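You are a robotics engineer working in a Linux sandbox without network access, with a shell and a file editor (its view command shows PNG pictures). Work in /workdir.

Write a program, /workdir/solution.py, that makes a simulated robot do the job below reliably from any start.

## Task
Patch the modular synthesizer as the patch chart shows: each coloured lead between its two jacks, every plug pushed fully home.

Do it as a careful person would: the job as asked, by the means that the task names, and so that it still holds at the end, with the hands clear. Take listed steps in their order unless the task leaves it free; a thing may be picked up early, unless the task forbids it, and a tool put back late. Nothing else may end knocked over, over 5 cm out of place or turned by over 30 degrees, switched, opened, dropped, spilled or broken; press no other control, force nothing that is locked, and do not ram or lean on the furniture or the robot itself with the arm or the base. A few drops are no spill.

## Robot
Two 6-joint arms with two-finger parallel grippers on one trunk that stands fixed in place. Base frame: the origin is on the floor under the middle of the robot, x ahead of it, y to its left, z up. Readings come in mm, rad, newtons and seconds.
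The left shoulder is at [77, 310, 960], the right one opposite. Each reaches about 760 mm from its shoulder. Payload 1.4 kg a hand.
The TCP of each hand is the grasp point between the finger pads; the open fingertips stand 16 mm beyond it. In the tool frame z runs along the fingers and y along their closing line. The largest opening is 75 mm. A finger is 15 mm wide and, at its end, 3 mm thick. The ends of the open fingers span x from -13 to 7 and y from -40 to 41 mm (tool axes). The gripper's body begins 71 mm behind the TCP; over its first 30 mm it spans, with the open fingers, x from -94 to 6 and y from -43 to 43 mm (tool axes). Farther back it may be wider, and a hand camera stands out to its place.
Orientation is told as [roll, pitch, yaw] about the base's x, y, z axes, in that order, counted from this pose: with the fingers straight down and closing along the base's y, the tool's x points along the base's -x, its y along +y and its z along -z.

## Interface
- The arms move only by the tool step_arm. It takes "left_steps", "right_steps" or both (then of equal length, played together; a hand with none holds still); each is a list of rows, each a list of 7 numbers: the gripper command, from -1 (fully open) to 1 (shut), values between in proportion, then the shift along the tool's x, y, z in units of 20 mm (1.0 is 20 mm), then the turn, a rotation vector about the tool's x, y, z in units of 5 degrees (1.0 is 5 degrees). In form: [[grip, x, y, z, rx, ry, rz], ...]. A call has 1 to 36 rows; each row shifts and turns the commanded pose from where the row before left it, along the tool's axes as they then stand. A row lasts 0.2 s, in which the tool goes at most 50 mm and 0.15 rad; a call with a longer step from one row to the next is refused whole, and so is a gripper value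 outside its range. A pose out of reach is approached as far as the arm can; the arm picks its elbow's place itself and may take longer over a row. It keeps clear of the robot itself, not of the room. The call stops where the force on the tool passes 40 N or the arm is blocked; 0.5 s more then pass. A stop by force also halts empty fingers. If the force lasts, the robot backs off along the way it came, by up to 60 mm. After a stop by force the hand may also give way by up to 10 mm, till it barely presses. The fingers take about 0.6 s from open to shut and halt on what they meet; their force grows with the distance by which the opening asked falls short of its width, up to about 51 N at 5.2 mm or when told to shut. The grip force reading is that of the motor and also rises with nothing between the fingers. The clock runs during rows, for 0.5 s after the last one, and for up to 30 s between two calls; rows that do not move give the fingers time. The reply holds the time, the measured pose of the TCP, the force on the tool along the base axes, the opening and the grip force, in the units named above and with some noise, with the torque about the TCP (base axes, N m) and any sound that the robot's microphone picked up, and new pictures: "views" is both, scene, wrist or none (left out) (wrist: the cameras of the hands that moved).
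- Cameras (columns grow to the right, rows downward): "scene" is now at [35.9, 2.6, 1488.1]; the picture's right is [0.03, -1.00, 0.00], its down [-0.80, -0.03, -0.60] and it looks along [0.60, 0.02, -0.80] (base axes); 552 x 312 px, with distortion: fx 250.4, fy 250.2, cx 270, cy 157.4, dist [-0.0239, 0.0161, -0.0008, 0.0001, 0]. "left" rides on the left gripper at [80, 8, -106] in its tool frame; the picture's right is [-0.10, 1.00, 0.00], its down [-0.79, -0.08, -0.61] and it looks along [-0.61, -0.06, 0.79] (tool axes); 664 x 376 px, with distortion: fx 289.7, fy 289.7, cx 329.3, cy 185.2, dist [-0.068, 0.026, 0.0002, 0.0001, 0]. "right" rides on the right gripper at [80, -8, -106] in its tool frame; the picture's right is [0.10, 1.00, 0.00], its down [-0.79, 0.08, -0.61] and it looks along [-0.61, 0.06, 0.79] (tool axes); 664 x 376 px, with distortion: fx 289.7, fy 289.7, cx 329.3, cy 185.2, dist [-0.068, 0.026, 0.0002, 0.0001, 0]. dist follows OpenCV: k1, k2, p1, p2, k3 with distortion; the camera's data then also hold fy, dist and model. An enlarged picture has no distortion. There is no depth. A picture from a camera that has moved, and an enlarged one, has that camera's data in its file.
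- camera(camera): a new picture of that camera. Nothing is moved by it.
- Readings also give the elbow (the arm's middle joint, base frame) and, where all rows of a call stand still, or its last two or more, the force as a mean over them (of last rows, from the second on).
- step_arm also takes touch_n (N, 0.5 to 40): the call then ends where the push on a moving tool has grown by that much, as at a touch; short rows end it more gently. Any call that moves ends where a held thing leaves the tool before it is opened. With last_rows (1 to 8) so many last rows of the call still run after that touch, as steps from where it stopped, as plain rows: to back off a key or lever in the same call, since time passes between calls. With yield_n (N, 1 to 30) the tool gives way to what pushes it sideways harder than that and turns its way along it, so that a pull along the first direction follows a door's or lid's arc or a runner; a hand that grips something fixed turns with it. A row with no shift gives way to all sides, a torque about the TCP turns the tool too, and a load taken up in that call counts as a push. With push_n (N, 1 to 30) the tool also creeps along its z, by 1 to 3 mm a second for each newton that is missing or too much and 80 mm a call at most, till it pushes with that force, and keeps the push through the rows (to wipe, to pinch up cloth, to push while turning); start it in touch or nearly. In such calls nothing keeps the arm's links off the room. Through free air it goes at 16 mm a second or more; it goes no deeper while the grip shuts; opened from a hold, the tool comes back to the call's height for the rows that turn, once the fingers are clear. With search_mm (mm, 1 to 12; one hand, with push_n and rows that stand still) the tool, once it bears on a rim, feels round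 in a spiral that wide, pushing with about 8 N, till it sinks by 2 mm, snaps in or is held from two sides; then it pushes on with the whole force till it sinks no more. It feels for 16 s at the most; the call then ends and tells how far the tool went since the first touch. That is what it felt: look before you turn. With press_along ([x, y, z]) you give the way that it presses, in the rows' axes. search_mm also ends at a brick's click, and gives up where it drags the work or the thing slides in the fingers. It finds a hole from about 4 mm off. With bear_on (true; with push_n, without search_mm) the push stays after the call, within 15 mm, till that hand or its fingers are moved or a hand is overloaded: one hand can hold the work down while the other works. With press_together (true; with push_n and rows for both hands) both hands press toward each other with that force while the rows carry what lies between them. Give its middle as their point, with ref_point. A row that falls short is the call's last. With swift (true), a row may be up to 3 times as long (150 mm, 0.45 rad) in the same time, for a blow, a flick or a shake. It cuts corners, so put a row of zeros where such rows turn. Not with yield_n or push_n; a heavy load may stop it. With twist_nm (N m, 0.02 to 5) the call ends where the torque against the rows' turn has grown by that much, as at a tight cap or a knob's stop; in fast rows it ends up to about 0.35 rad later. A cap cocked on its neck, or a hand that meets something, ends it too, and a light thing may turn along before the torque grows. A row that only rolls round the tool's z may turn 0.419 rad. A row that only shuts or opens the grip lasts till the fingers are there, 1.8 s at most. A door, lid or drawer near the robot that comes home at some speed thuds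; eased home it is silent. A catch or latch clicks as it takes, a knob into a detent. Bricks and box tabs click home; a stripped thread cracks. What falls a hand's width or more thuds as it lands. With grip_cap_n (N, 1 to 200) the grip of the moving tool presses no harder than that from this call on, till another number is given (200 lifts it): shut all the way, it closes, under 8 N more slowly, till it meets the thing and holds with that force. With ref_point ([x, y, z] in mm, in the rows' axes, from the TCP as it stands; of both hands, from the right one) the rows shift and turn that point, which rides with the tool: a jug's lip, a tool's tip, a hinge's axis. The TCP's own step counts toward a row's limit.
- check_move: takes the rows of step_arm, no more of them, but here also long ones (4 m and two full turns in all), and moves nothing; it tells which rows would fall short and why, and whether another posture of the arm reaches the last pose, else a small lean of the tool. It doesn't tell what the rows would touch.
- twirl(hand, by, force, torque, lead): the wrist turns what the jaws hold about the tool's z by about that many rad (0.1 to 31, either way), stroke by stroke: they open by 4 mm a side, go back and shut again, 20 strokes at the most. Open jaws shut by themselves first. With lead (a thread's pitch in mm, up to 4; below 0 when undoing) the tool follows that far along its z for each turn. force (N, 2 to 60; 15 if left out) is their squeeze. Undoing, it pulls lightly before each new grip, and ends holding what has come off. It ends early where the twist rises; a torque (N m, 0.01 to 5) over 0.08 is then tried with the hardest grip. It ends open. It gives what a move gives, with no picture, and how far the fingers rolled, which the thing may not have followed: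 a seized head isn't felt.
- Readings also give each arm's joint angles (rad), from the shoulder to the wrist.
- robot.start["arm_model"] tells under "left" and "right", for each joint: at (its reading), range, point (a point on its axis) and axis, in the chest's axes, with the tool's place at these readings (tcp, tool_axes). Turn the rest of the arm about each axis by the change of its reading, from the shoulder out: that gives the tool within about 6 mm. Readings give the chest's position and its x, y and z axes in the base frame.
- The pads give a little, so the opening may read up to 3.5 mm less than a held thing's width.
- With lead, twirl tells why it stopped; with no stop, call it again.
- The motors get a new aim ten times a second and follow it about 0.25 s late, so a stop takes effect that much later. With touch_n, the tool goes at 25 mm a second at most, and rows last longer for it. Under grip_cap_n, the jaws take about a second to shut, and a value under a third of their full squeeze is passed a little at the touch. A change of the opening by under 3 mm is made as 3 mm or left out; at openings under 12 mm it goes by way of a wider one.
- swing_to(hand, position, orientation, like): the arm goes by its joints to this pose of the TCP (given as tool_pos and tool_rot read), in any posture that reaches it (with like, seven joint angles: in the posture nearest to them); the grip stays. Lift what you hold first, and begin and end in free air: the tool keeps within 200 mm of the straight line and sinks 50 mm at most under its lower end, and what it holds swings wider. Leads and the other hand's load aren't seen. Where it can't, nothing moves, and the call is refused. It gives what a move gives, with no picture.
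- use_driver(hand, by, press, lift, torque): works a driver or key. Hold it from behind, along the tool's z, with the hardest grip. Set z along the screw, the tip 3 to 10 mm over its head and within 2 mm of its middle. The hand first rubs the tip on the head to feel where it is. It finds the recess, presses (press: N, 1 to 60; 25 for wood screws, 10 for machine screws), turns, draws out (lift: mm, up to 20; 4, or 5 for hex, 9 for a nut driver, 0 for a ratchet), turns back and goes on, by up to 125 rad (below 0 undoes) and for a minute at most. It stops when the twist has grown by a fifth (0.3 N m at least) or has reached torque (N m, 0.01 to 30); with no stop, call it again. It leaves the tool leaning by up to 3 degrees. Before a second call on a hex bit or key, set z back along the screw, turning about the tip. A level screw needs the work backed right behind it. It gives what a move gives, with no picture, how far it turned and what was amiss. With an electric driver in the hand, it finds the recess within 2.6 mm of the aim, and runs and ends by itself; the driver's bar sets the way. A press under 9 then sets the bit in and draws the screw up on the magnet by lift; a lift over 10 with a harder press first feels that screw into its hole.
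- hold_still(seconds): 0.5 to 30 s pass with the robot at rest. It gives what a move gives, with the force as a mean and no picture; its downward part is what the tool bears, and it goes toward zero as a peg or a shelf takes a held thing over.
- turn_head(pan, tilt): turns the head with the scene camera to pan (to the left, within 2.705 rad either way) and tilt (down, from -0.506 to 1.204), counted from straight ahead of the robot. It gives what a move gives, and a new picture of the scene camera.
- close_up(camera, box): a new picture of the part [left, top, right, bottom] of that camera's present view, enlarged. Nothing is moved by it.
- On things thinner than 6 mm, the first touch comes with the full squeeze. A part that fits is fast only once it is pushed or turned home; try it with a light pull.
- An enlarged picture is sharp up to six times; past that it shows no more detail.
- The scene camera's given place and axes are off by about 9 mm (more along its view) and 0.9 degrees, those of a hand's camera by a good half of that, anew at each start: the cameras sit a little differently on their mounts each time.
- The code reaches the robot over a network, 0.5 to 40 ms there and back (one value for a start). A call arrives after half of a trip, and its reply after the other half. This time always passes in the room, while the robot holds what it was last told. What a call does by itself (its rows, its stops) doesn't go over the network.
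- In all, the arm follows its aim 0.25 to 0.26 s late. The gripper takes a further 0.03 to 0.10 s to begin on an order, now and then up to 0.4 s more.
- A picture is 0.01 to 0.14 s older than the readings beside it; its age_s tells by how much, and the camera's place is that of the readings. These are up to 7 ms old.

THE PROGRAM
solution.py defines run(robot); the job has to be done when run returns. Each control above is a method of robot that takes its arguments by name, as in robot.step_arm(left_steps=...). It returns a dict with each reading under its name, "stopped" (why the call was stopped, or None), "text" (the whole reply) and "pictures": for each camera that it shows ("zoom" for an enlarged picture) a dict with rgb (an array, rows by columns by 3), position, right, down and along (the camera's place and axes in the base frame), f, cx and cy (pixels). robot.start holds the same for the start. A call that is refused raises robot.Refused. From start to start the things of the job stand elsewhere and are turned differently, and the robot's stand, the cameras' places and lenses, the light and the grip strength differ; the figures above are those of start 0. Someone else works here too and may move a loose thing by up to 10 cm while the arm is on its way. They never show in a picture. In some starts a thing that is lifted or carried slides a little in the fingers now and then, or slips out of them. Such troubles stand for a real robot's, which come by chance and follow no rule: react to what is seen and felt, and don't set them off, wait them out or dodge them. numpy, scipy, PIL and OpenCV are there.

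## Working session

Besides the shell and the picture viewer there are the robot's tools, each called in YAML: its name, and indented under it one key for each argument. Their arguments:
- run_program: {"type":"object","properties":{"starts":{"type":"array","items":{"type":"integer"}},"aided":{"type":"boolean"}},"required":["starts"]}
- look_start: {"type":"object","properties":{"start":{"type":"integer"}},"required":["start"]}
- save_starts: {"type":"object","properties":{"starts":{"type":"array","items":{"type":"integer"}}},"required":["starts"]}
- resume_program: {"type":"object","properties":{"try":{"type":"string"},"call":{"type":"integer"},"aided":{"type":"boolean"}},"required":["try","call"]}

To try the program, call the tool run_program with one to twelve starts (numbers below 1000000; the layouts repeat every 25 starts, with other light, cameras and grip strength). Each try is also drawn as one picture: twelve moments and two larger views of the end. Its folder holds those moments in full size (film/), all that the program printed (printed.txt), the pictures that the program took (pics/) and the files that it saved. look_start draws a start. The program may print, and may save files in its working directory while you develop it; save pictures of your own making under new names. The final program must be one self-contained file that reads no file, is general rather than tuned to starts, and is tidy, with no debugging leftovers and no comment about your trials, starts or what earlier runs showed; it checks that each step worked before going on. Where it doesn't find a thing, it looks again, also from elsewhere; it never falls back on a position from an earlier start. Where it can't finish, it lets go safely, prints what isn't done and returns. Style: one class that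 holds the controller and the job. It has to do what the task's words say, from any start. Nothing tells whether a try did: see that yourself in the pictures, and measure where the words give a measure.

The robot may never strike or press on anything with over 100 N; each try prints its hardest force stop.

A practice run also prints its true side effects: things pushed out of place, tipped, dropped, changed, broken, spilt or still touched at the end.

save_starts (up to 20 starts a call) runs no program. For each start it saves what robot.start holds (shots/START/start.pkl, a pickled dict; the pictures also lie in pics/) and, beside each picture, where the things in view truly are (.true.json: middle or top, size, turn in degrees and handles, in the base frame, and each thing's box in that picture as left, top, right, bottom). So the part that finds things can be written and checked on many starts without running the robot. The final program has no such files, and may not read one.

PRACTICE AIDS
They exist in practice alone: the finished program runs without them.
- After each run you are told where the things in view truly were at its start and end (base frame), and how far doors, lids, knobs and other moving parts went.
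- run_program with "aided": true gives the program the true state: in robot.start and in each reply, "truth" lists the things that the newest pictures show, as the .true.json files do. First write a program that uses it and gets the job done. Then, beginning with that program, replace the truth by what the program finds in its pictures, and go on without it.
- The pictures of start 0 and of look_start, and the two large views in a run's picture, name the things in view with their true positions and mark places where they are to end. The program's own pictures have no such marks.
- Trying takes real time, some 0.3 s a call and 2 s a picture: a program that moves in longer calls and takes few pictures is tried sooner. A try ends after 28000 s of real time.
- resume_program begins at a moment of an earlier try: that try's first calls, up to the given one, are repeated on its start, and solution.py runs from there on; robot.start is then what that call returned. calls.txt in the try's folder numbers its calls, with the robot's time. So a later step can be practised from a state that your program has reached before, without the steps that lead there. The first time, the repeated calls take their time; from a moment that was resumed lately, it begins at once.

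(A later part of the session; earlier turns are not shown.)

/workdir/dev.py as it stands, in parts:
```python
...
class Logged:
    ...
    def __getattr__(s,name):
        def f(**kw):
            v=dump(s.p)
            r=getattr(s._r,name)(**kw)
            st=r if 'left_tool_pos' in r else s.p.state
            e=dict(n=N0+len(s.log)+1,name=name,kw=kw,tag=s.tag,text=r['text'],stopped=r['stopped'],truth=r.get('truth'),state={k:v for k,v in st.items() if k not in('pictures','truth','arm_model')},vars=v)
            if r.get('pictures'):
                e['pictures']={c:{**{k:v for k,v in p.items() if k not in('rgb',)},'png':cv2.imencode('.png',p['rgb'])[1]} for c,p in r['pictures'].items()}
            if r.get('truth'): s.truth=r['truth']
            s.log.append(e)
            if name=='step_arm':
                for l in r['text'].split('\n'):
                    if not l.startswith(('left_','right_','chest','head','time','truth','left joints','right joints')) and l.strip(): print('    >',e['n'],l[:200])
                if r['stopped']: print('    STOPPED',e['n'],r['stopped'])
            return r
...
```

run_program:
  starts: [21,6,0,10]
  aided: true

```text
start 21: the program ran to its end; ended at 100 s after 77 calls; force stops 1, the hardest at 40 N; side effects: none; picture: runs/017_start21/film.png
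truly, at the start (base frame, mm): red patch lead middle [625.0, -75.0, 752.0]; patch plug middle [710.0, -53.0, 755.0], turned -90.0 degrees; patch plug middle [710.0, -97.0, 755.0], turned -90.0 degrees; yellow patch lead middle [625.0, 15.0, 752.0]; patch plug middle [710.0, 37.0, 755.0], turned -90.0 degrees; patch plug middle [710.0, -7.0, 755.0], turned -90.0 degrees; green patch lead middle [625.0, -255.0, 752.0]; patch plug middle [710.0, -233.0, 755.0], turned -90.0 degrees; patch plug middle [710.0, -277.0, 755.0], turned -90.0 degrees; blue patch lead middle [625.0, -165.0, 752.0]; patch plug middle [710.0, -143.0, 755.0], turned -90.0 degrees; patch plug middle [710.0, -187.0, 755.0], turned -90.0 degrees; modular synthesizer middle [492.0, -120.0, 791.0], turned -90.0 degrees; synthesizer work board middle [535.0, -120.0, 744.0], turned -90.0 degrees
truly, at the end (base frame, mm): red patch lead middle [625.0, -75.0, 752.0]; patch plug middle [710.0, -53.0, 755.0], turned -90.0 degrees; patch plug middle [710.0, -97.0, 755.0], turned -90.0 degrees; yellow patch lead middle [625.0, 15.0, 752.0]; patch plug middle [710.0, 37.0, 755.0], turned -90.0 degrees; patch plug middle [710.0, -7.0, 755.0], turned -90.0 degrees; green patch lead middle [347.0, -248.0, 764.0]; patch plug middle [388.0, -353.0, 748.0], turned 31.0 degrees; patch plug middle [442.0, -205.0, 783.0], turned 91.0 degrees; blue patch lead middle [625.0, -165.0, 752.0]; patch plug middle [710.0, -143.0, 755.0], turned -90.0 degrees; patch plug middle [710.0, -187.0, 755.0], turned -90.0 degrees; modular synthesizer middle [496.0, -121.0, 791.0], turned -89.0 degrees
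 w24.1
[55 t62] SEAT right 7 7.614433408980039
[57 t66]   synth by right (array([ 1.2, -0.1,  0.1]), array([-0.1, -0.1,  0.1]))
[58 t67]    ease r tip[-19.6 -83.   42.3] lag[ 0.8 -0.2  0.3] w24.1 miss[0.2 0.5 0.9] | l tip[ 24.4 -22.9  77.3] lag[3. 2. 4.] w0.0 miss[-0.3  0.4  0.8]
[59 t68]    ease r tip[-20.4 -83.1  29.7] lag[-0.2 -0.7  0.6] w24.1 miss[ 1.   0.5 -0.4] | l tip[ 26.5 -24.3  72.9] lag[5.3 0.3 9.8] w0.0 miss[-2.3  1.6 -5.8]
[60 t68]    jaws 0 r tip[-20.4 -82.   29.1] lag[-0.3  0.3  0.1] w11.2
    > 63 stops so far: 1, the hardest at 40 N
    > 63 stopped in row 8 (left hand): the force on the tool passed its limit at 40 N (the readings are from after the stop); the commanded pose is now the measured one
    STOPPED 63 stopped in row 8 (left hand): the force on the tool passed its limit at 40 N (the readings are from after the stop); the commanded pose is now the measured one
    > 64 stops so far: 1, the hardest at 40 N
[64 t79]    jaws 24 r tip[-11.7 -84.5  31.9] lag[-1.7 -1.4 -0.5] w24.1
[64 t79]  -> None
    > 65 stops so far: 1, the hardest at 40 N
[67 t83] SURVEY True synth [ 3.33 -2.13] 1.4 true (array([ 454.01, -121.73]), np.float64(1.0))
    jack 7 gap 2.5 False  TRUE [-14.5 -83.   30. ] hd1 tilt89 err [0.5 0.5 0. ]
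     green [ -69.7 -230.6   -7. ] hd-62 pitch-0.0 TRUE [ -70.  -230.1   -5. ] hd-60 tilt85 err [ 0.4 -0.6 -2. ]
[67 t83] SEAT right 7 2.475162299438864
    > 68 stops so far: 1, the hardest at 40 N
[69 t88]   synth by right (array([ 1.4, -0. ,  0.1]), array([-0.1, -0.2,  0.1]))
    > 70 stops so far: 1, the hardest at 40 N
[70 t89]    ease r tip[-14.1 -82.9  43.3] lag[ 0.2 -2.   4.3] w24.1 miss[0.1 0.3 0.1] | l tip[ 23.  -21.4  76.9] lag[-3.3  2.4 -2. ] w0.0 miss[ 1.  -0.6  0.8]
    > 71 stops so far: 1, the hardest at 40 N
[71 t90]    ease r tip[-13.8 -83.2  28.4] lag[ 0.4 -2.7  3.3] w24.1 miss[-0.2  0.7  0.9] | l tip[ 25.3 -23.1  71.9] lag[-2.1  1.5  3.1] w0.0 miss[-1.3  0.9 -5.2]
    > 72 stops so far: 1, the hardest at 40 N
[72 t91]    jaws 0 r tip[-14.1 -81.9  28.7] lag[ 0.1 -1.4  3.6] w11.2
    > 73 heard: snap
    > 73 stops so far: 1, the hardest at 40 N
    > 74 stops so far: 1, the hardest at 40 N
[74 t96]    jaws 24 r tip[-14.6 -81.8  27.9] lag[-0.4 -1.3  2.8] w24.1
[74 t96]  -> None
    > 75 stops so far: 1, the hardest at 40 N
[77 t99] SURVEY True synth [ 3.11 -2.28] 1.4 true (array([ 454.01, -121.73]), np.float64(1.0))
    jack 7 gap 1.1 True  TRUE [-13.5 -83.   30. ] hd1 tilt90 err [0.8 0.5 0. ]
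stopped early

start 6: the program ran to its end; ended at 93 s after 72 calls; force stops 1, the hardest at 40 N; side effects: none; picture: runs/017_start6/film.png
truly, at the start (base frame, mm): red patch lead middle [625.0, 125.0, 752.0]; patch plug middle [710.0, 147.0, 755.0], turned -90.0 degrees; patch plug middle [710.0, 103.0, 755.0], turned -90.0 degrees; yellow patch lead middle [625.0, 215.0, 752.0]; patch plug middle [710.0, 237.0, 755.0], turned -90.0 degrees; patch plug middle [710.0, 193.0, 755.0], turned -90.0 degrees; green patch lead middle [625.0, -55.0, 752.0]; patch plug middle [710.0, -33.0, 755.0], turned -90.0 degrees; patch plug middle [710.0, -77.0, 755.0], turned -90.0 degrees; blue patch lead middle [625.0, 35.0, 752.0]; patch plug middle [710.0, 57.0, 755.0], turned -90.0 degrees; patch plug middle [710.0, 13.0, 755.0], turned -90.0 degrees; modular synthesizer middle [492.0, 80.0, 791.0], turned -90.0 degrees; synthesizer work board middle [535.0, 80.0, 744.0], turned -90.0 degrees
truly, at the end (base frame, mm): red patch lead middle [625.0, 125.0, 752.0]; patch plug middle [710.0, 147.0, 755.0], turned -90.0 degrees; patch plug middle [710.0, 103.0, 755.0], turned -90.0 degrees; yellow patch lead middle [343.0, 208.0, 764.0]; patch plug middle [437.0, 163.0, 783.0], turned 90.0 degrees; patch plug middle [388.0, 312.0, 748.0], turned 143.0 degrees; green patch lead middle [625.0, -55.0, 752.0]; patch plug middle [710.0, -33.0, 755.0], turned -90.0 degrees; patch plug middle [710.0, -77.0, 755.0], turned -90.0 degrees; blue patch lead middle [625.0, 35.0, 752.0]; patch plug middle [710.0, 57.0, 755.0], turned -90.0 degrees; patch plug middle [710.0, 13.0, 755.0], turned -90.0 degrees; modular synthesizer middle [495.0, 80.0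, 791.0], turned -91.0 degrees
5 t57]    jaws 0 l tip[-61.  176.2   2.7] lag[2.5 0.2 2.2] w10.9
[45 t57]  -> True
[45 t57] START_PLUG yellow left 2
[47 t59]   synth by left (array([-1.4, -2.1, -0.3]), array([ 0.1,  0. , -0.1]))
[48 t59]   held foot [16.   0.2  0.7] rot [ 0.2 -1.7  0.5] | in synth [-39.6  84.2  32.5] hd1 pitch-2.0 TRUE [-39.  84.  31.] hd0 tilt94 err [-0.6  0.2  1.5]
[49 t60]    ease l tip[-44.1  79.9  26.4] lag[-0.4 -0.9  0.6] w10.9 miss[2.  0.4 3.3]
[50 t61]    ease l tip[-38.   80.8  29.8] lag[-0.2 -0.5  0.7] w10.9 miss[-0.2 -0.4 -0.2]
[51 t61]   synth by left (array([-0.5,  0.2, -0.8]), array([0.1, 0. , 0.1]))
[52 t61]   held foot [16.2  0.2  0.6] rot [ 0.3 -1.9  0.6] | in synth [-32.7  80.8  30.6] hd0 pitch-0.7 TRUE [-32.  80.  30.] hd-1 tilt93 err [-0.7  0.8  0.6]
[53 t62]    ease l tip[-32.8  81.9  29.6] lag[ 1.2 -1.1  1. ] w10.9 miss[-1.3  0.6 -0.3]
[54 t63]    ease l tip[-32.3  82.5  29.4] lag[ 0.5 -1.1  1.1] w10.9 miss[ 0.6 -0.  -0.1]
[55 t63]    ease l tip[-29.3  83.   29.1] lag[-0.5 -0.5  0.9] w10.9 miss[ 1.1 -0.6  0.1]
[57 t66]  -> 10.386102843747148
[58 t67]    jaws 24 l tip[-27.1  83.   28.1] lag[ 0.   1.7 -1.1] w24.1
[59 t68] SEAT left 2 10.386102843747148
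[61 t72]   synth by left (array([-0.4, -0.8,  1.1]), array([0.1, 0.2, 0.2]))
[62 t73]    ease l tip[-25.1  81.6  44.1] lag[ 0.5 -1.   2.1] w24.1 miss[ 1.2 -0.1  0.3] | r tip[23.7 22.8 77.3] lag[ 0.4 -3.2  3.6] w0.0 miss[ 0.4 -0.3  0.7]
[63 t74]    ease l tip[-24.6  81.1  28.9] lag[-0.3 -1.4  0.6] w24.1 miss[0.7 0.4 1.5] | r tip[26.4 25.3 73.6] lag[ 2.6 -0.5 10.2] w0.0 miss[-2.2 -2.7 -6.5]
[64 t75]    jaws 0 l tip[-24.2  82.3  27.8] lag[ 0.2 -0.3 -0.5] w11.2
    > 68 stops so far: 1, the hardest at 40 N
    > 68 stopped in row 5 (right hand): the force on the tool passed its limit at 40 N (the readings are from after the stop); the commanded pose is now the measured one
    STOPPED 68 stopped in row 5 (right hand): the force on the tool passed its limit at 40 N (the readings are from after the stop); the commanded pose is now the measured one
    > 69 stops so far: 1, the hardest at 40 N
[69 t89]    jaws 24 l tip[-15.8  84.1  31.4] lag[0.2 0.3 0.2] w24.1
[69 t89]  -> None
    > 70 stops so far: 1, the hardest at 40 N
[72 t93] SURVEY True synth [2.31 1.14] -1.3 true (array([453.01,  80.73]), np.float64(-1.0))
    jack 2 gap 5.5 False  TRUE [-17.4  82.   30. ] hd0 tilt91 err [0.5 0.5 0. ]
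     yellow [-70.  231.7  -7. ] hd56 pitch-0.0 TRUE [-69.  230.1  -5. ] hd53 tilt85 err [-0.9  1.6 -2. ]
stopped early

start 0: the program ran to its end; ended at 97 s after 77 calls; force stops 0; side effects: none; picture: runs/017_start0/film.png
truly, at the start (base frame, mm): red patch lead middle [625.0, 25.0, 752.0]; patch plug middle [710.0, 47.0, 755.0], turned -90.0 degrees; patch plug middle [710.0, 3.0, 755.0], turned -90.0 degrees; yellow patch lead middle [625.0, 115.0, 752.0]; patch plug middle [710.0, 137.0, 755.0], turned -90.0 degrees; patch plug middle [710.0, 93.0, 755.0], turned -90.0 degrees; green patch lead middle [625.0, -155.0, 752.0]; patch plug middle [710.0, -133.0, 755.0], turned -90.0 degrees; patch plug middle [710.0, -177.0, 755.0], turned -90.0 degrees; blue patch lead middle [625.0, -65.0, 752.0]; patch plug middle [710.0, -43.0, 755.0], turned -90.0 degrees; patch plug middle [710.0, -87.0, 755.0], turned -90.0 degrees; modular synthesizer middle [492.0, -20.0, 791.0], turned -90.0 degrees; synthesizer work board middle [535.0, -20.0, 744.0], turned -90.0 degrees
truly, at the end (base frame, mm): red patch lead middle [625.0, 24.0, 752.0]; patch plug middle [710.0, 32.0, 755.0], turned -100.0 degrees; patch plug middle [710.0, 3.0, 755.0], turned -90.0 degrees; yellow patch lead middle [346.0, 144.0, 759.0]; patch plug middle [350.0, 272.0, 746.0], turned -29.0 degrees; patch plug middle [451.0, 69.0, 782.0], turned -94.0 degrees; green patch lead middle [625.0, -155.0, 752.0]; patch plug middle [710.0, -133.0, 755.0], turned -90.0 degrees; patch plug middle [710.0, -177.0, 755.0], turned -90.0 degrees; blue patch lead middle [625.0, -65.0, 752.0]; patch plug middle [710.0, -43.0, 755.0], turned -90.0 degrees; patch plug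 middle [710.0, -87.0, 755.0], turned -90.0 degrees
.2  84.6  24.2] lag[-2.2  4.2 -1.6] w11.1 miss[ 2.7 -2.5  4.3]
[44 t54]    ease l tip[-35.7  79.1  29.8] lag[-1.4  1.4 -0.4] w11.1 miss[-0.7  2.8 -1.2]
[45 t54]   synth by left (array([-0.3,  0.4, -0.3]), array([0. , 0.3, 0.1]))
[46 t54]   held foot [14.4  0.   1.1] rot [-0.1  1.3 -0.1] | in synth [-32.6  78.8  31.3] hd0 pitch-0.0 TRUE [-33.  79.  31.] hd0 tilt91 err [ 0.4 -0.2  0.3]
[47 t55]    ease l tip[-33.5  82.4  28.8] lag[-2.7  0.9  0.1] w11.1 miss[ 1.3  0.5 -0.4]
[48 t56]    ease l tip[-30.1  83.8  28.2] lag[-3.1  1.8 -0. ] w11.1 miss[ 0.4 -0.9  0.2]
[49 t56]    ease l tip[-29.6  83.3  28. ] lag[-3.   2.2 -0.4] w11.1 miss[-0.1 -0.4  0.4]
[50 t57]    ease l tip[-26.7  83.1  28.4] lag[-3.5  2.3 -0.3] w11.1 miss[ 0.5 -0.1 -0.1]
[52 t60]  -> 8.25163346961096
[53 t62]    jaws 24 l tip[-22.4  81.2  28.1] lag[ 0.3  0.3 -0.4] w23.9
[54 t62] SEAT left 2 8.25163346961096
[56 t66]   synth by left (array([ 0.3, -0.1,  1.8]), array([0. , 0.2, 0.1]))
[57 t67]    ease l tip[-22.7  83.3  47.6] lag[-0.4 -0.4  1.4] w23.9 miss[ 1.7 -1.1 -2.6] | r tip[23.1 23.  76.3] lag[ 1.6 -0.5  2.9] w0.0 miss[ 1.  -0.5  1.7]
[58 t68]    ease l tip[-22.5  83.1  30.7] lag[-1.9  0.4  1.2] w23.9 miss[ 1.5 -0.8  0.2] | r tip[25.6 24.5 74.4] lag[ 3.   1.4 10.2] w0.0 miss[-1.5 -1.9 -7.2]
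[59 t69]    jaws 0 l tip[-22.1  82.6  30.9] lag[-1.5 -0.1  1.4] w11.1
[62 t77]    jaws 24 l tip[-15.1  83.7  31.2] lag[5.3 0.9 1.5] w24.2
[62 t77]  -> None
[67 t80] SURVEY True synth [9.38 5.4 ] -3.4 true (array([451., -20.]), np.float64(0.0))
    jack 2 gap 6.0 False  TRUE [-4. 89. 30.] hd-4 tilt91 err [-13.5  -6.5   0. ]
     yellow [-125.7  278.8   -7. ] hd63 pitch-0.0 TRUE [-100.  291.   -7.] hd61 tilt89 err [-25.7 -12.2  -0. ]
[67 t80] SEAT left 2 6.010440590787482
[69 t86]   synth by left (array([ 0.6, -0.1,  1.3]), array([-0. ,  0.2,  0.2]))
[70 t87]    ease l tip[-18.8  83.2  45.4] lag[0.6 3.1 1. ] w24.2 miss[ 0.2 -0.9 -1. ] | r tip[23.2 23.4 77.2] lag[0.5 0.4 4. ] w0.0 miss[ 0.8 -1.   0.8]
[71 t88]    ease l tip[-18.3  83.1  30.3] lag[0.8 3.8 0.9] w24.2 miss[-0.3 -0.7  0.1] | r tip[25.7 24.8 74. ] lag[ 2.   2.7 10.9] w0.0 miss[-1.6 -2.2 -6.9]
[72 t89]    jaws 0 l tip[-18.8  82.2  29.8] lag[0.4 2.9 0.4] w11.1
    > 73 heard: snap
[74 t93]    jaws 24 l tip[-17.5  81.5  29. ] lag[ 1.5  2.  -0.5] w23.9
[74 t93]  -> None
[77 t96] SURVEY True synth [9.31 5.56] -3.4 true (array([451., -20.]), np.float64(0.0))
    jack 2 gap 2.1 True  TRUE [ 0. 89. 29.] hd-4 tilt91 err [-13.6  -6.5   1. ]
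stopped early

start 10: the program ran to its end; ended at 101 s after 84 calls; force stops 0; side effects: none; picture: runs/017_start10/film.png
truly, at the start (base frame, mm): red patch lead middle [625.0, 75.0, 752.0]; patch plug middle [710.0, 97.0, 755.0], turned -90.0 degrees; patch plug middle [710.0, 53.0, 755.0], turned -90.0 degrees; yellow patch lead middle [625.0, 165.0, 752.0]; patch plug middle [710.0, 187.0, 755.0], turned -90.0 degrees; patch plug middle [710.0, 143.0, 755.0], turned -90.0 degrees; green patch lead middle [625.0, -105.0, 752.0]; patch plug middle [710.0, -83.0, 755.0], turned -90.0 degrees; patch plug middle [710.0, -127.0, 755.0], turned -90.0 degrees; blue patch lead middle [625.0, -15.0, 752.0]; patch plug middle [710.0, 7.0, 755.0], turned -90.0 degrees; patch plug middle [710.0, -37.0, 755.0], turned -90.0 degrees; modular synthesizer middle [492.0, 30.0, 791.0], turned -90.0 degrees; synthesizer work board middle [535.0, 30.0, 744.0], turned -90.0 degrees
truly, at the end (base frame, mm): red patch lead middle [625.0, 75.0, 752.0]; patch plug middle [711.0, 97.0, 755.0], turned -90.0 degrees; patch plug middle [711.0, 53.0, 755.0], turned -90.0 degrees; yellow patch lead middle [625.0, 165.0, 752.0]; patch plug middle [710.0, 187.0, 755.0], turned -90.0 degrees; patch plug middle [711.0, 143.0, 755.0], turned -90.0 degrees; green patch lead middle [350.0, -97.0, 764.0]; patch plug middle [386.0, -203.0, 749.0], turned 32.0 degrees; patch plug middle [449.0, -58.0, 783.0], turned 92.0 degrees; blue patch lead middle [625.0, -15.0, 752.0]; patch plug middle [710.0, 7.0, 755.0], turned -90.0 degrees; patch plug middle [710.0, -37.0, 755.0], turned -90.0 degrees
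ase r tip[-29.9 -84.   28.2] lag[ 0.8  0.8 -0.3] w11.0 miss[-1.7 -0.5 -1.5]
[49 t57]    ease r tip[-30.  -83.3  27.8] lag[2.4 1.9 0.9] w11.0 miss[-1.5 -1.2 -1.1]
[50 t58]    ease r tip[-29.6 -84.3  27.1] lag[1.9 2.2 1.3] w11.0 miss[ 0.5 -0.2 -0.4]
[51 t59]    ease r tip[-28.4 -87.9  24.2] lag[-0.8 -1.2 -1.2] w11.0 miss[2.8 3.3 2.5]
[54 t62]   synth by right (array([-0.8,  0.6,  0.7]), array([ 0.1, -0. ,  0.1]))
[55 t62]   held foot [14.1  0.8  3.9] rot [ 0.2 -2.8  1.2] | in synth [-38.9 -87.9  23.9] hd0 pitch1.2 TRUE [-39. -88.  23.] hd-1 tilt91 err [0.1 0.1 0.9]
[56 t63]    ease r tip[-41.7 -83.9  27.8] lag[-0.3 -2.4 -5.2] w11.0 miss[1.5 1.3 1.2]
[57 t64]    ease r tip[-34.4 -80.7  33.4] lag[ 1.4 -0.6 -0.9] w11.0 miss[-1.7 -1.8 -4.3]
[58 t64]   synth by right (array([ 1.1, -1.4, -0. ]), array([ 0.1,  0.1, -0.3]))
[59 t64]   held foot [14.1  0.7  3.9] rot [ 0.1 -3.2  1.1] | in synth [-32.4 -78.9  36.7] hd0 pitch-0.4 TRUE [-33. -79.  36.] hd-1 tilt92 err [0.6 0.1 0.7]
[60 t65]    ease r tip[-32.3 -83.7  30.7] lag[0.2 0.  1.4] w11.0 miss[ 1.3 -0.6 -2.3]
[61 t66]    ease r tip[-31.5 -85.7  27.3] lag[-0.2 -1.3  0.3] w11.0 miss[0.4 1.4 1.2]
[62 t67]    ease r tip[-31.2 -84.   28.6] lag[-0.4 -1.1  0.4] w11.0 miss[ 0.2 -0.3 -0.2]
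[63 t67]    ease r tip[-28.5 -83.5  28.5] lag[-0.3 -0.3  0.5] w11.0 miss[-0.1 -0.7 -0.1]
[64 t68]    ease r tip[-27.9 -84.5  28.3] lag[ 0.3 -0.5  0.4] w11.0 miss[-0.6  0.2  0.1]
[65 t69]    ease r tip[-26.8 -84.   27.1] lag[-1.4 -0.2 -0.8] w11.0 miss[ 1.7 -0.2  1.3]
[67 t72]  -> 8.786447668994379
[68 t73]    jaws 24 r tip[-21.7 -82.2  26.4] lag[ 0.6 -1.2 -0.4] w24.0
[69 t74] SEAT right 7 8.786447668994379
[71 t77]   synth by right (array([ 0.5, -0. ,  1.4]), array([-0. , -0.1, -0. ]))
[72 t78]    ease r tip[-20.1 -81.   49.4] lag[1.7 0.8 2. ] w24.0 miss[-1.3 -1.5 -5. ] | l tip[ 23.  -24.7  76.5] lag[0.3 1.6 4. ] w0.0 miss[1.  2.2 1.5]
[73 t79]    ease r tip[-22.  -82.9  30.9] lag[1.1 0.3 2.5] w24.0 miss[ 0.6  0.5 -0.5] | l tip[ 25.9 -25.5  73.7] lag[ 2.1 -1.3 10.6] w0.0 miss[-1.7  2.9 -6.6]
[74 t80]    jaws 0 r tip[-22.2 -83.2  30.3] lag[0.9 0.1 1.9] w11.0
[79 t97]    jaws 24 r tip[-19.  -85.6  26.5] lag[ 4.  -2.2 -1.9] w24.3
[79 t97]  -> None
[84 t100] SURVEY True synth [10.41 -5.85] 3.3 true (array([451.,  30.]), np.float64(0.0))
    jack 7 gap 4.5 False  TRUE [ -2. -88.  30.] hd2 tilt90 err [-14.    5.5   0. ]
     green [ -86.  -223.2   -7. ] hd-63 pitch-0.0 TRUE [ -65. -233.   -4.] hd-58 tilt85 err [-21.    9.8  -3. ]
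stopped early
```

```bash
cd /workdir && sed -i "s/'left joints','right joints'))/'left joints','right joints','stops so far'))/" dev.py; for s in 21 6; do echo == $s; sed -n '/LAY_LEAD/,$p' runs/017_start$s/printed.txt | grep -v 'stops so far' | head -34; done
```

```text
== 21
[22 t20] LAY_LEAD green right [214.0, -156.0, -2.0, 30.0, 36.0] 42 67.0 False
[22 t20]   spot (-105.0, np.float64(-170.0))
[24 t25]   plug [ 264.  -156.5   -2.4] hd0 pitch-0.2 TRUE [ 260. -157.    2.] hd0 tilt90 err [ 4.   0.5 -4.4] guess off [-0.4  1.5 -4.3]
[25 t26]    ease r tip[ 214.5 -154.    11.1] lag[ 1.5 -1.9  3.9] w42.2 miss[-0.6 -1.3 -3.4]
[26 t27]    ease r tip[ 216.5 -154.9   -1.9] lag[ 4.  -1.4 12.3] w42.2 miss[-2.5 -0.5 -8.3]
[27 t30]    jaws 0 r tip[ 216.4 -153.6   -2.2] lag[ 4.  -0.2 12. ] w2.0
[29 t34] carried r tip[   3.5 -259.1  278.7] lag[ 3.5  0.9 -1.3] w2.0
    TRUTH [([-18.0, -288.0, 79.0], -60, 15), ([39.0, -240.0, 277.0], 7, 88)]
[31 t40]    jaws 22 r tip[-106.1 -171.     2.6] lag[-1.  -1.   0.4] w22.1
[31 t40]  -> None
[34 t42] SURVEY True synth [0.02 0.03] -0.0 true (array([ 451., -120.]), np.float64(0.0))
     green [ -60.  -172.3    2. ] hd-1 pitch-0.0 TRUE [ -64. -171.    3.] hd2 tilt94 err [ 4.  -1.3 -1. ]
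     green [ -47.3 -241.8   -7. ] hd-7 pitch-0.0 TRUE [ -51. -241.   -6.] hd-6 tilt93 err [ 3.7 -0.8 -1. ]
[34 t42] TAKE_PLUG green right [-47.0, -172.0, 18.0, -0.0, 180.0]
[36 t45]   plug [ -61.7 -170.2    1.8] hd2 pitch-2.8 TRUE [ -64. -171.    3.] hd2 tilt94 err [ 2.3  0.8 -1.2] guess off [-1.8  2.7  0.3]
[37 t46]    ease r tip[ -68.1 -170.4   15.6] lag[ 0.4 -0.5  1.1] w22.1 miss[ 1.  -0.   0.8]
[38 t47]    ease r tip[ -66.8 -170.7    0.6] lag[ 0.7 -0.8  1.3] w22.1 miss[-0.4  0.3 -0.3]
[39 t48]    jaws 0 r tip[ -66.  -170.6    0.5] lag[ 1.4 -0.7  1.1] w10.9
[39 t48]  -> True
[39 t48] START_PLUG green right 7
[41 t51]   synth by right (array([-0.9,  0.7, -0.3]), array([ 0.1, -0.2,  0.1]))
[42 t51]   held foot [13.9 -0.5  3.3] rot [-0.  -2.1  0.2] | in synth [-43.6 -83.9  33. ] hd0 pitch-2.0 TRUE [-45. -84.  32.] hd0 tilt94 err [1.4 0.1 1. ]
[43 t52]    ease r tip[-42.1 -81.6  24.7] lag[-2.2 -0.5 -0.5] w10.9 miss[2.4 0.2 2.1]
[44 t52]    ease r tip[-34.6 -80.4  27.3] lag[-1.1  0.5  0. ] w10.9 miss[-1.1 -1.1 -0.5]
[45 t52]   synth by right (array([-0.6, -1. , -0.3]), array([ 0.1,  0.1, -0.1]))
[46 t52]   held foot [13.3 -0.5  3.6] rot [ 0.2 -2.6  0.3] | in synth [-32.  -79.9  30.8] hd0 pitch-1.0 TRUE [-32. -80.  30.] hd0 tilt92 err [0.  0.1 0.8]
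[47 t54]    ease r tip[-31.6 -83.7  26.3] lag[-1.1 -0.2 -0.3] w10.9 miss[0.1 0.7 0.3]
[48 t54]    ease r tip[-29.2 -82.3  26.7] lag[-1.2  0.6 -0.1] w10.9 miss[ 0.1 -0.7 -0.2]
[49 t55]    ease r tip[-28.6 -84.   26.9] lag[-0.7 -0.4  0.3] w10.9 miss[-0.5  1.  -0.4]
[50 t56]    ease r tip[-28.7 -83.5  26.9] lag[-0.2 -0.9  0.6] w10.9 miss[-0.4  0.5 -0.4]
[51 t56]    ease r tip[-27.3 -83.1  26.1] lag[-1.8 -0.8  0.2] w10.9 miss[1.6 0.  0.5]
[53 t60]  -> 7.614433408980039
[54 t61]    jaws 24 r tip[-21.2 -82.1  25.8] lag[ 0.4 -1.  -0.4] w24.1
[55 t62] SEAT right 7 7.614433408980039
== 6
[22 t19] LAY_LEAD yellow left [210.0, 156.0, -2.0, -30.0, 27.0] 42 67.0 False
[22 t19]   spot (-105.0, np.float64(170.0))
[24 t24]   plug None
[25 t25]    jaws 22 l tip[207.1 155.8  32.9] lag[-2.5 -0.7 -4.7] w22.1
[25 t25]  -> None
[28 t29] SURVEY True synth [-0.05  0.01] -0.0 true (array([450.,  80.]), np.float64(0.0))
[28 t29] LAY_LEAD yellow left [190.0, 157.0, -2.0, -30.0, 27.0] 32 87.0 False
[28 t29]   spot (-125.0, np.float64(170.0))
[30 t34]   plug [263.7 154.2  -2.9] hd-1 pitch1.5 TRUE [260. 157.   2.] hd0 tilt90 err [ 3.7 -2.8 -4.9] guess off [ 3.8 -3.3 -5.2]
[31 t35]    ease l tip[191.9 155.4   4.7] lag[1.8 2.4 6.7] w32.2 miss[ 1.7 -1.3  2.5]
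[32 t36]    ease l tip[192.2 154.   -6. ] lag[ 0.4  2.3 11.5] w32.2 miss[ 1.4  0.1 -4.8]
[33 t38]    jaws 0 l tip[196.6 152.2  -6.1] lag[ 4.6  0.6 11.4] w2.8
[35 t43] carried l tip[ -0.4 259.9 276.4] lag[ 0.1 -0.  -3.5] w2.5
    TRUTH [([77.0, 264.0, 291.0], -87, 58), ([5.0, 258.0, 140.0], -88, 16)]
[37 t49]    jaws 22 l tip[-123.5  169.8    0.5] lag[ 1.4 -0.2 -1. ] w21.6
[37 t49]  -> None
[40 t51] SURVEY True synth [-0.04 -0.01] -0.0 true (array([451.,  80.]), np.float64(0.0))
     yellow [-53.4 177.9   2. ] hd6 pitch-0.0 TRUE [-55. 177.   3.] hd4 tilt95 err [ 1.6  0.9 -1. ]
     yellow [-52.1 218.3  -7. ] hd0 pitch-0.0 TRUE [-52. 218.  -7.] hd-2 tilt90 err [-0.1  0.3  0. ]
[40 t51] TAKE_PLUG yellow left [-40.0, 179.0, 18.0, 6.0, 180.0]
[42 t54]   plug [-55.5 176.3   2.8] hd4 pitch-2.4 TRUE [-55. 177.   3.] hd4 tilt95 err [-0.5 -0.7 -0.2] guess off [-2.1 -2.1  1.3]
[43 t55]    ease l tip[-61.5 176.4  17.2] lag[ 2.6 -0.1  0.8] w21.6 miss[ 0.6 -0.5  0.1]
[44 t56]    ease l tip[-60.9 176.    2.8] lag[ 2.7 -0.   2.4] w21.6 miss[-0.1 -0.1 -1.6]
[45 t57]    jaws 0 l tip[-61.  176.2   2.7] lag[2.5 0.2 2.2] w10.9
[45 t57]  -> True
[45 t57] START_PLUG yellow left 2
[47 t59]   synth by left (array([-1.4, -2.1, -0.3]), array([ 0.1,  0. , -0.1]))
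[48 t59]   held foot [16.   0.2  0.7] rot [ 0.2 -1.7  0.5] | in synth [-39.6  84.2  32.5] hd1 pitch-2.0 TRUE [-39.  84.  31.] hd0 tilt94 err [-0.6  0.2  1.5]
[49 t60]    ease l tip[-44.1  79.9  26.4] lag[-0.4 -0.9  0.6] w10.9 miss[2.  0.4 3.3]
[50 t61]    ease l tip[-38.   80.8  29.8] lag[-0.2 -0.5  0.7] w10.9 miss[-0.2 -0.4 -0.2]
[51 t61]   synth by left (array([-0.5,  0.2, -0.8]), array([0.1, 0. , 0.1]))
[52 t61]   held foot [16.2  0.2  0.6] rot [ 0.3 -1.9  0.6] | in synth [-32.7  80.8  30.6] hd0 pitch-0.7 TRUE [-32.  80.  30.] hd-1 tilt93 err [-0.7  0.8  0.6]
[53 t62]    ease l tip[-32.8  81.9  29.6] lag[ 1.2 -1.1  1. ] w10.9 miss[-1.3  0.6 -0.3]
[54 t63]    ease l tip[-32.3  82.5  29.4] lag[ 0.5 -1.1  1.1] w10.9 miss[ 0.6 -0.  -0.1]
```

```bash
cd /workdir && for s in 0 10; do echo == $s; sed -n '/LAY_LEAD/,$p' runs/017_start$s/printed.txt | grep -v 'stops so far' | head -30; done
```

```text
== 0
[22 t19] LAY_LEAD yellow left [212.0, 111.0, -2.0, -48.0, 42.0] 54 67.0 False
[22 t19]   spot (-105.0, np.float64(170.0))
[24 t24]   plug [262.  111.9  -0.8] hd-1 pitch0.4 TRUE [260. 113.   2.] hd0 tilt90 err [ 2.  -1.1 -2.8] guess off [-1.5 -1.6 -2.9]
[25 t25]    ease l tip[212.8 106.4  13.6] lag[1.2 0.8 6.8] w54.5 miss[-1.8  3.  -3.8]
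[26 t26]    ease l tip[214.7 106.8  -0.8] lag[ 4.8 -1.8 14.3] w54.5 miss[-3.6  2.6 -7.4]
[27 t30]    jaws 0 l tip[214.9 104.7  -1.4] lag[ 5.  -3.8 13.6] w2.2
[29 t34] carried l tip[  0.4 260.3 280. ] lag[ 0.5  0.3 -0. ] w2.4
    TRUTH [([-56.0, 259.0, 80.0], 85, 6), ([39.0, 259.0, 273.0], -67, 82)]
[31 t40]    jaws 22 l tip[-106.3  171.4    3.6] lag[-1.3  1.4  1.4] w22.4
[31 t40]  -> None
[34 t43] SURVEY True synth [ 0.   -0.08] -0.0 true (array([451., -20.]), np.float64(0.0))
     red [263.   53.1   2. ] hd-12 pitch-0.0 TRUE [259.  52.   2.] hd-10 tilt90 err [4.  1.1 0. ]
     yellow [-49.3 238.5  -7. ] hd6 pitch-0.0 TRUE [-50. 239.  -7.] hd5 tilt90 err [ 0.7 -0.5 -0. ]
     yellow [-62.2 169.5   2. ] hd-6 pitch-0.0 TRUE [-64. 170.   2.] hd-3 tilt90 err [ 1.8 -0.5  0. ]
[34 t43] TAKE_PLUG yellow left [-49.0, 168.0, 18.0, -6.0, 180.0]
[36 t47]   plug [-61.6 170.1   1.8] hd-3 pitch0.9 TRUE [-64. 170.   2.] hd-3 tilt90 err [ 2.4  0.1 -0.2] guess off [ 0.6  1.2 -0.4]
[37 t48]    ease l tip[-68.4 172.7  14.8] lag[ 1.9  2.1 -0.4] w22.4 miss[ 1.4 -2.3  0.8]
[38 t49]    ease l tip[-67.7 169.7   1.7] lag[1.3 1.5 1.8] w22.4 miss[ 0.6  0.7 -2.1]
[39 t50]    jaws 0 l tip[-67.  169.7   2. ] lag[2.  1.5 2. ] w11.1
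[39 t50]  -> True
[39 t50] START_PLUG yellow left 2
[41 t52]   synth by left (array([-0.9, -0.5, -0.1]), array([0. , 0.2, 0. ]))
[42 t52]   held foot [14.5  0.   1.1] rot [-0.1  1.2 -0. ] | in synth [-42.7  84.9  31.9] hd0 pitch1.2 TRUE [-44.  85.  31.] hd0 tilt90 err [ 1.3 -0.1  0.9]
[43 t53]    ease l tip[-43.2  84.6  24.2] lag[-2.2  4.2 -1.6] w11.1 miss[ 2.7 -2.5  4.3]
[44 t54]    ease l tip[-35.7  79.1  29.8] lag[-1.4  1.4 -0.4] w11.1 miss[-0.7  2.8 -1.2]
[45 t54]   synth by left (array([-0.3,  0.4, -0.3]), array([0. , 0.3, 0.1]))
[46 t54]   held foot [14.4  0.   1.1] rot [-0.1  1.3 -0.1] | in synth [-32.6  78.8  31.3] hd0 pitch-0.0 TRUE [-33.  79.  31.] hd0 tilt91 err [ 0.4 -0.2  0.3]
[47 t55]    ease l tip[-33.5  82.4  28.8] lag[-2.7  0.9  0.1] w11.1 miss[ 1.3  0.5 -0.4]
[48 t56]    ease l tip[-30.1  83.8  28.2] lag[-3.1  1.8 -0. ] w11.1 miss[ 0.4 -0.9  0.2]
[49 t56]    ease l tip[-29.6  83.3  28. ] lag[-3.   2.2 -0.4] w11.1 miss[-0.1 -0.4  0.4]
== 10
[22 t19] LAY_LEAD green right [211.0, -156.0, -2.0, 30.0, 33.0] 42 67.0 False
[22 t19]   spot (-105.0, np.float64(-170.0))
[24 t24]   plug [ 266.1 -154.1   -1.3] hd1 pitch0.8 TRUE [ 260. -157.    2.] hd0 tilt90 err [ 6.1  2.9 -3.3] guess off [ 4.9  2.9 -3.5]
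[25 t26]    ease r tip[ 214.2 -154.2    8.1] lag[ 0.5 -2.6  4.3] w42.2 miss[1.7 0.9 0.8]
[26 t27]    ease r tip[ 217.2 -152.8   -2.8] lag[ 1.7 -2.2 10.6] w42.2 miss[-1.2 -0.4 -6.3]
[27 t30]    jaws 0 r tip[ 220.8 -150.2   -2.5] lag[ 5.2  0.3 10.9] w2.6
[29 t34] carried r tip[   3.9 -259.   281.5] lag[3.8 1.1 1.5] w2.6
    TRUTH [([25.0, -281.0, 107.0], -40, 23), ([39.0, -225.0, 303.0], 47, 90)]
[31 t40]    jaws 22 r tip[-103.6 -171.     3.4] lag[ 1.4 -1.   1.4] w22.4
[31 t40]  -> None
[34 t44] SURVEY True synth [ 0.04 -0.01] -0.0 true (array([451.,  30.]), np.float64(0.0))
     green [ -56.9 -170.1    2. ] hd0 pitch-0.0 TRUE [ -60. -170.    3.] hd1 tilt94 err [ 3.1 -0.1 -1. ]
     green [ -57.4 -227.6   -7. ] hd-6 pitch-0.0 TRUE [ -59. -228.   -7.] hd-3 tilt90 err [ 1.6  0.4 -0. ]
[34 t44] TAKE_PLUG green right [-44.0, -170.0, 18.0, -0.0, 180.0]
[36 t47]   plug [ -58.1 -169.2    1.6] hd1 pitch-3.8 TRUE [ -60. -170.    3.] hd1 tilt94 err [ 1.9  0.8 -1.4] guess off [-1.2  1.1  0.4]
[37 t48]    ease r tip[ -64.2 -169.5   15. ] lag[ 0.6 -0.6 -0.8] w22.4 miss[0.7 0.1 1.4]
[38 t50]    ease r tip[ -63.6 -169.8    0.9] lag[ 0.6 -0.9 -0.3] w22.4 miss[ 0.   0.3 -0.5]
[39 t50]    jaws 0 r tip[ -63.4 -169.9    1. ] lag[ 0.8 -1.  -0.2] w11.0
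[39 t50]  -> True
[39 t50] START_PLUG green right 7
[41 t53]   synth by right (array([-0.5,  0.2,  0.1]), array([ 0.1, -0. ,  0. ]))
[42 t53]   held foot [14.9  0.6  3.6] rot [ 0.  -3.6  0.7] | in synth [-40.7 -81.   32.5] hd1 pitch-3.9 TRUE [-41. -81.  32.] hd0 tilt95 err [0.3 0.  0.5]
[43 t54]    ease r tip[-43.1 -83.4  24.8] lag[-0.2  0.6 -1. ] w11.0 miss[2.6 0.6 2.6]
[44 t55]    ease r tip[-35.5 -83.2  28. ] lag[ 0.7  0.2 -0.4] w11.0 miss[-0.9  0.4 -0.6]
[45 t55]   synth by right (array([ 0.8, -1.6, -0.3]), array([ 0.1,  0. , -0.1]))
[46 t55]   held foot [14.5  0.7  3.8] rot [ 0.1 -3.5  1. ] | in synth [-32.9 -81.2  31.3] hd0 pitch-0.2 TRUE [-33. -82.  31.] hd-1 tilt91 err [0.1 0.8 0.3]
[47 t56]    ease r tip[-33.2 -84.5  25.3] lag[-0.9  0.3 -1.7] w11.0 miss[ 1.6 -0.   1.4]
[48 t57]    ease r tip[-29.9 -84.   28.2] lag[ 0.8  0.8 -0.3] w11.0 miss[-1.7 -0.5 -1.5]
[49 t57]    ease r tip[-30.  -83.3  27.8] lag[2.4 1.9 0.9] w11.0 miss[-1.5 -1.2 -1.1]
[50 t58]    ease r tip[-29.6 -84.3  27.1] lag[1.9 2.2 1.3] w11.0 miss[ 0.5 -0.2 -0.4]
```

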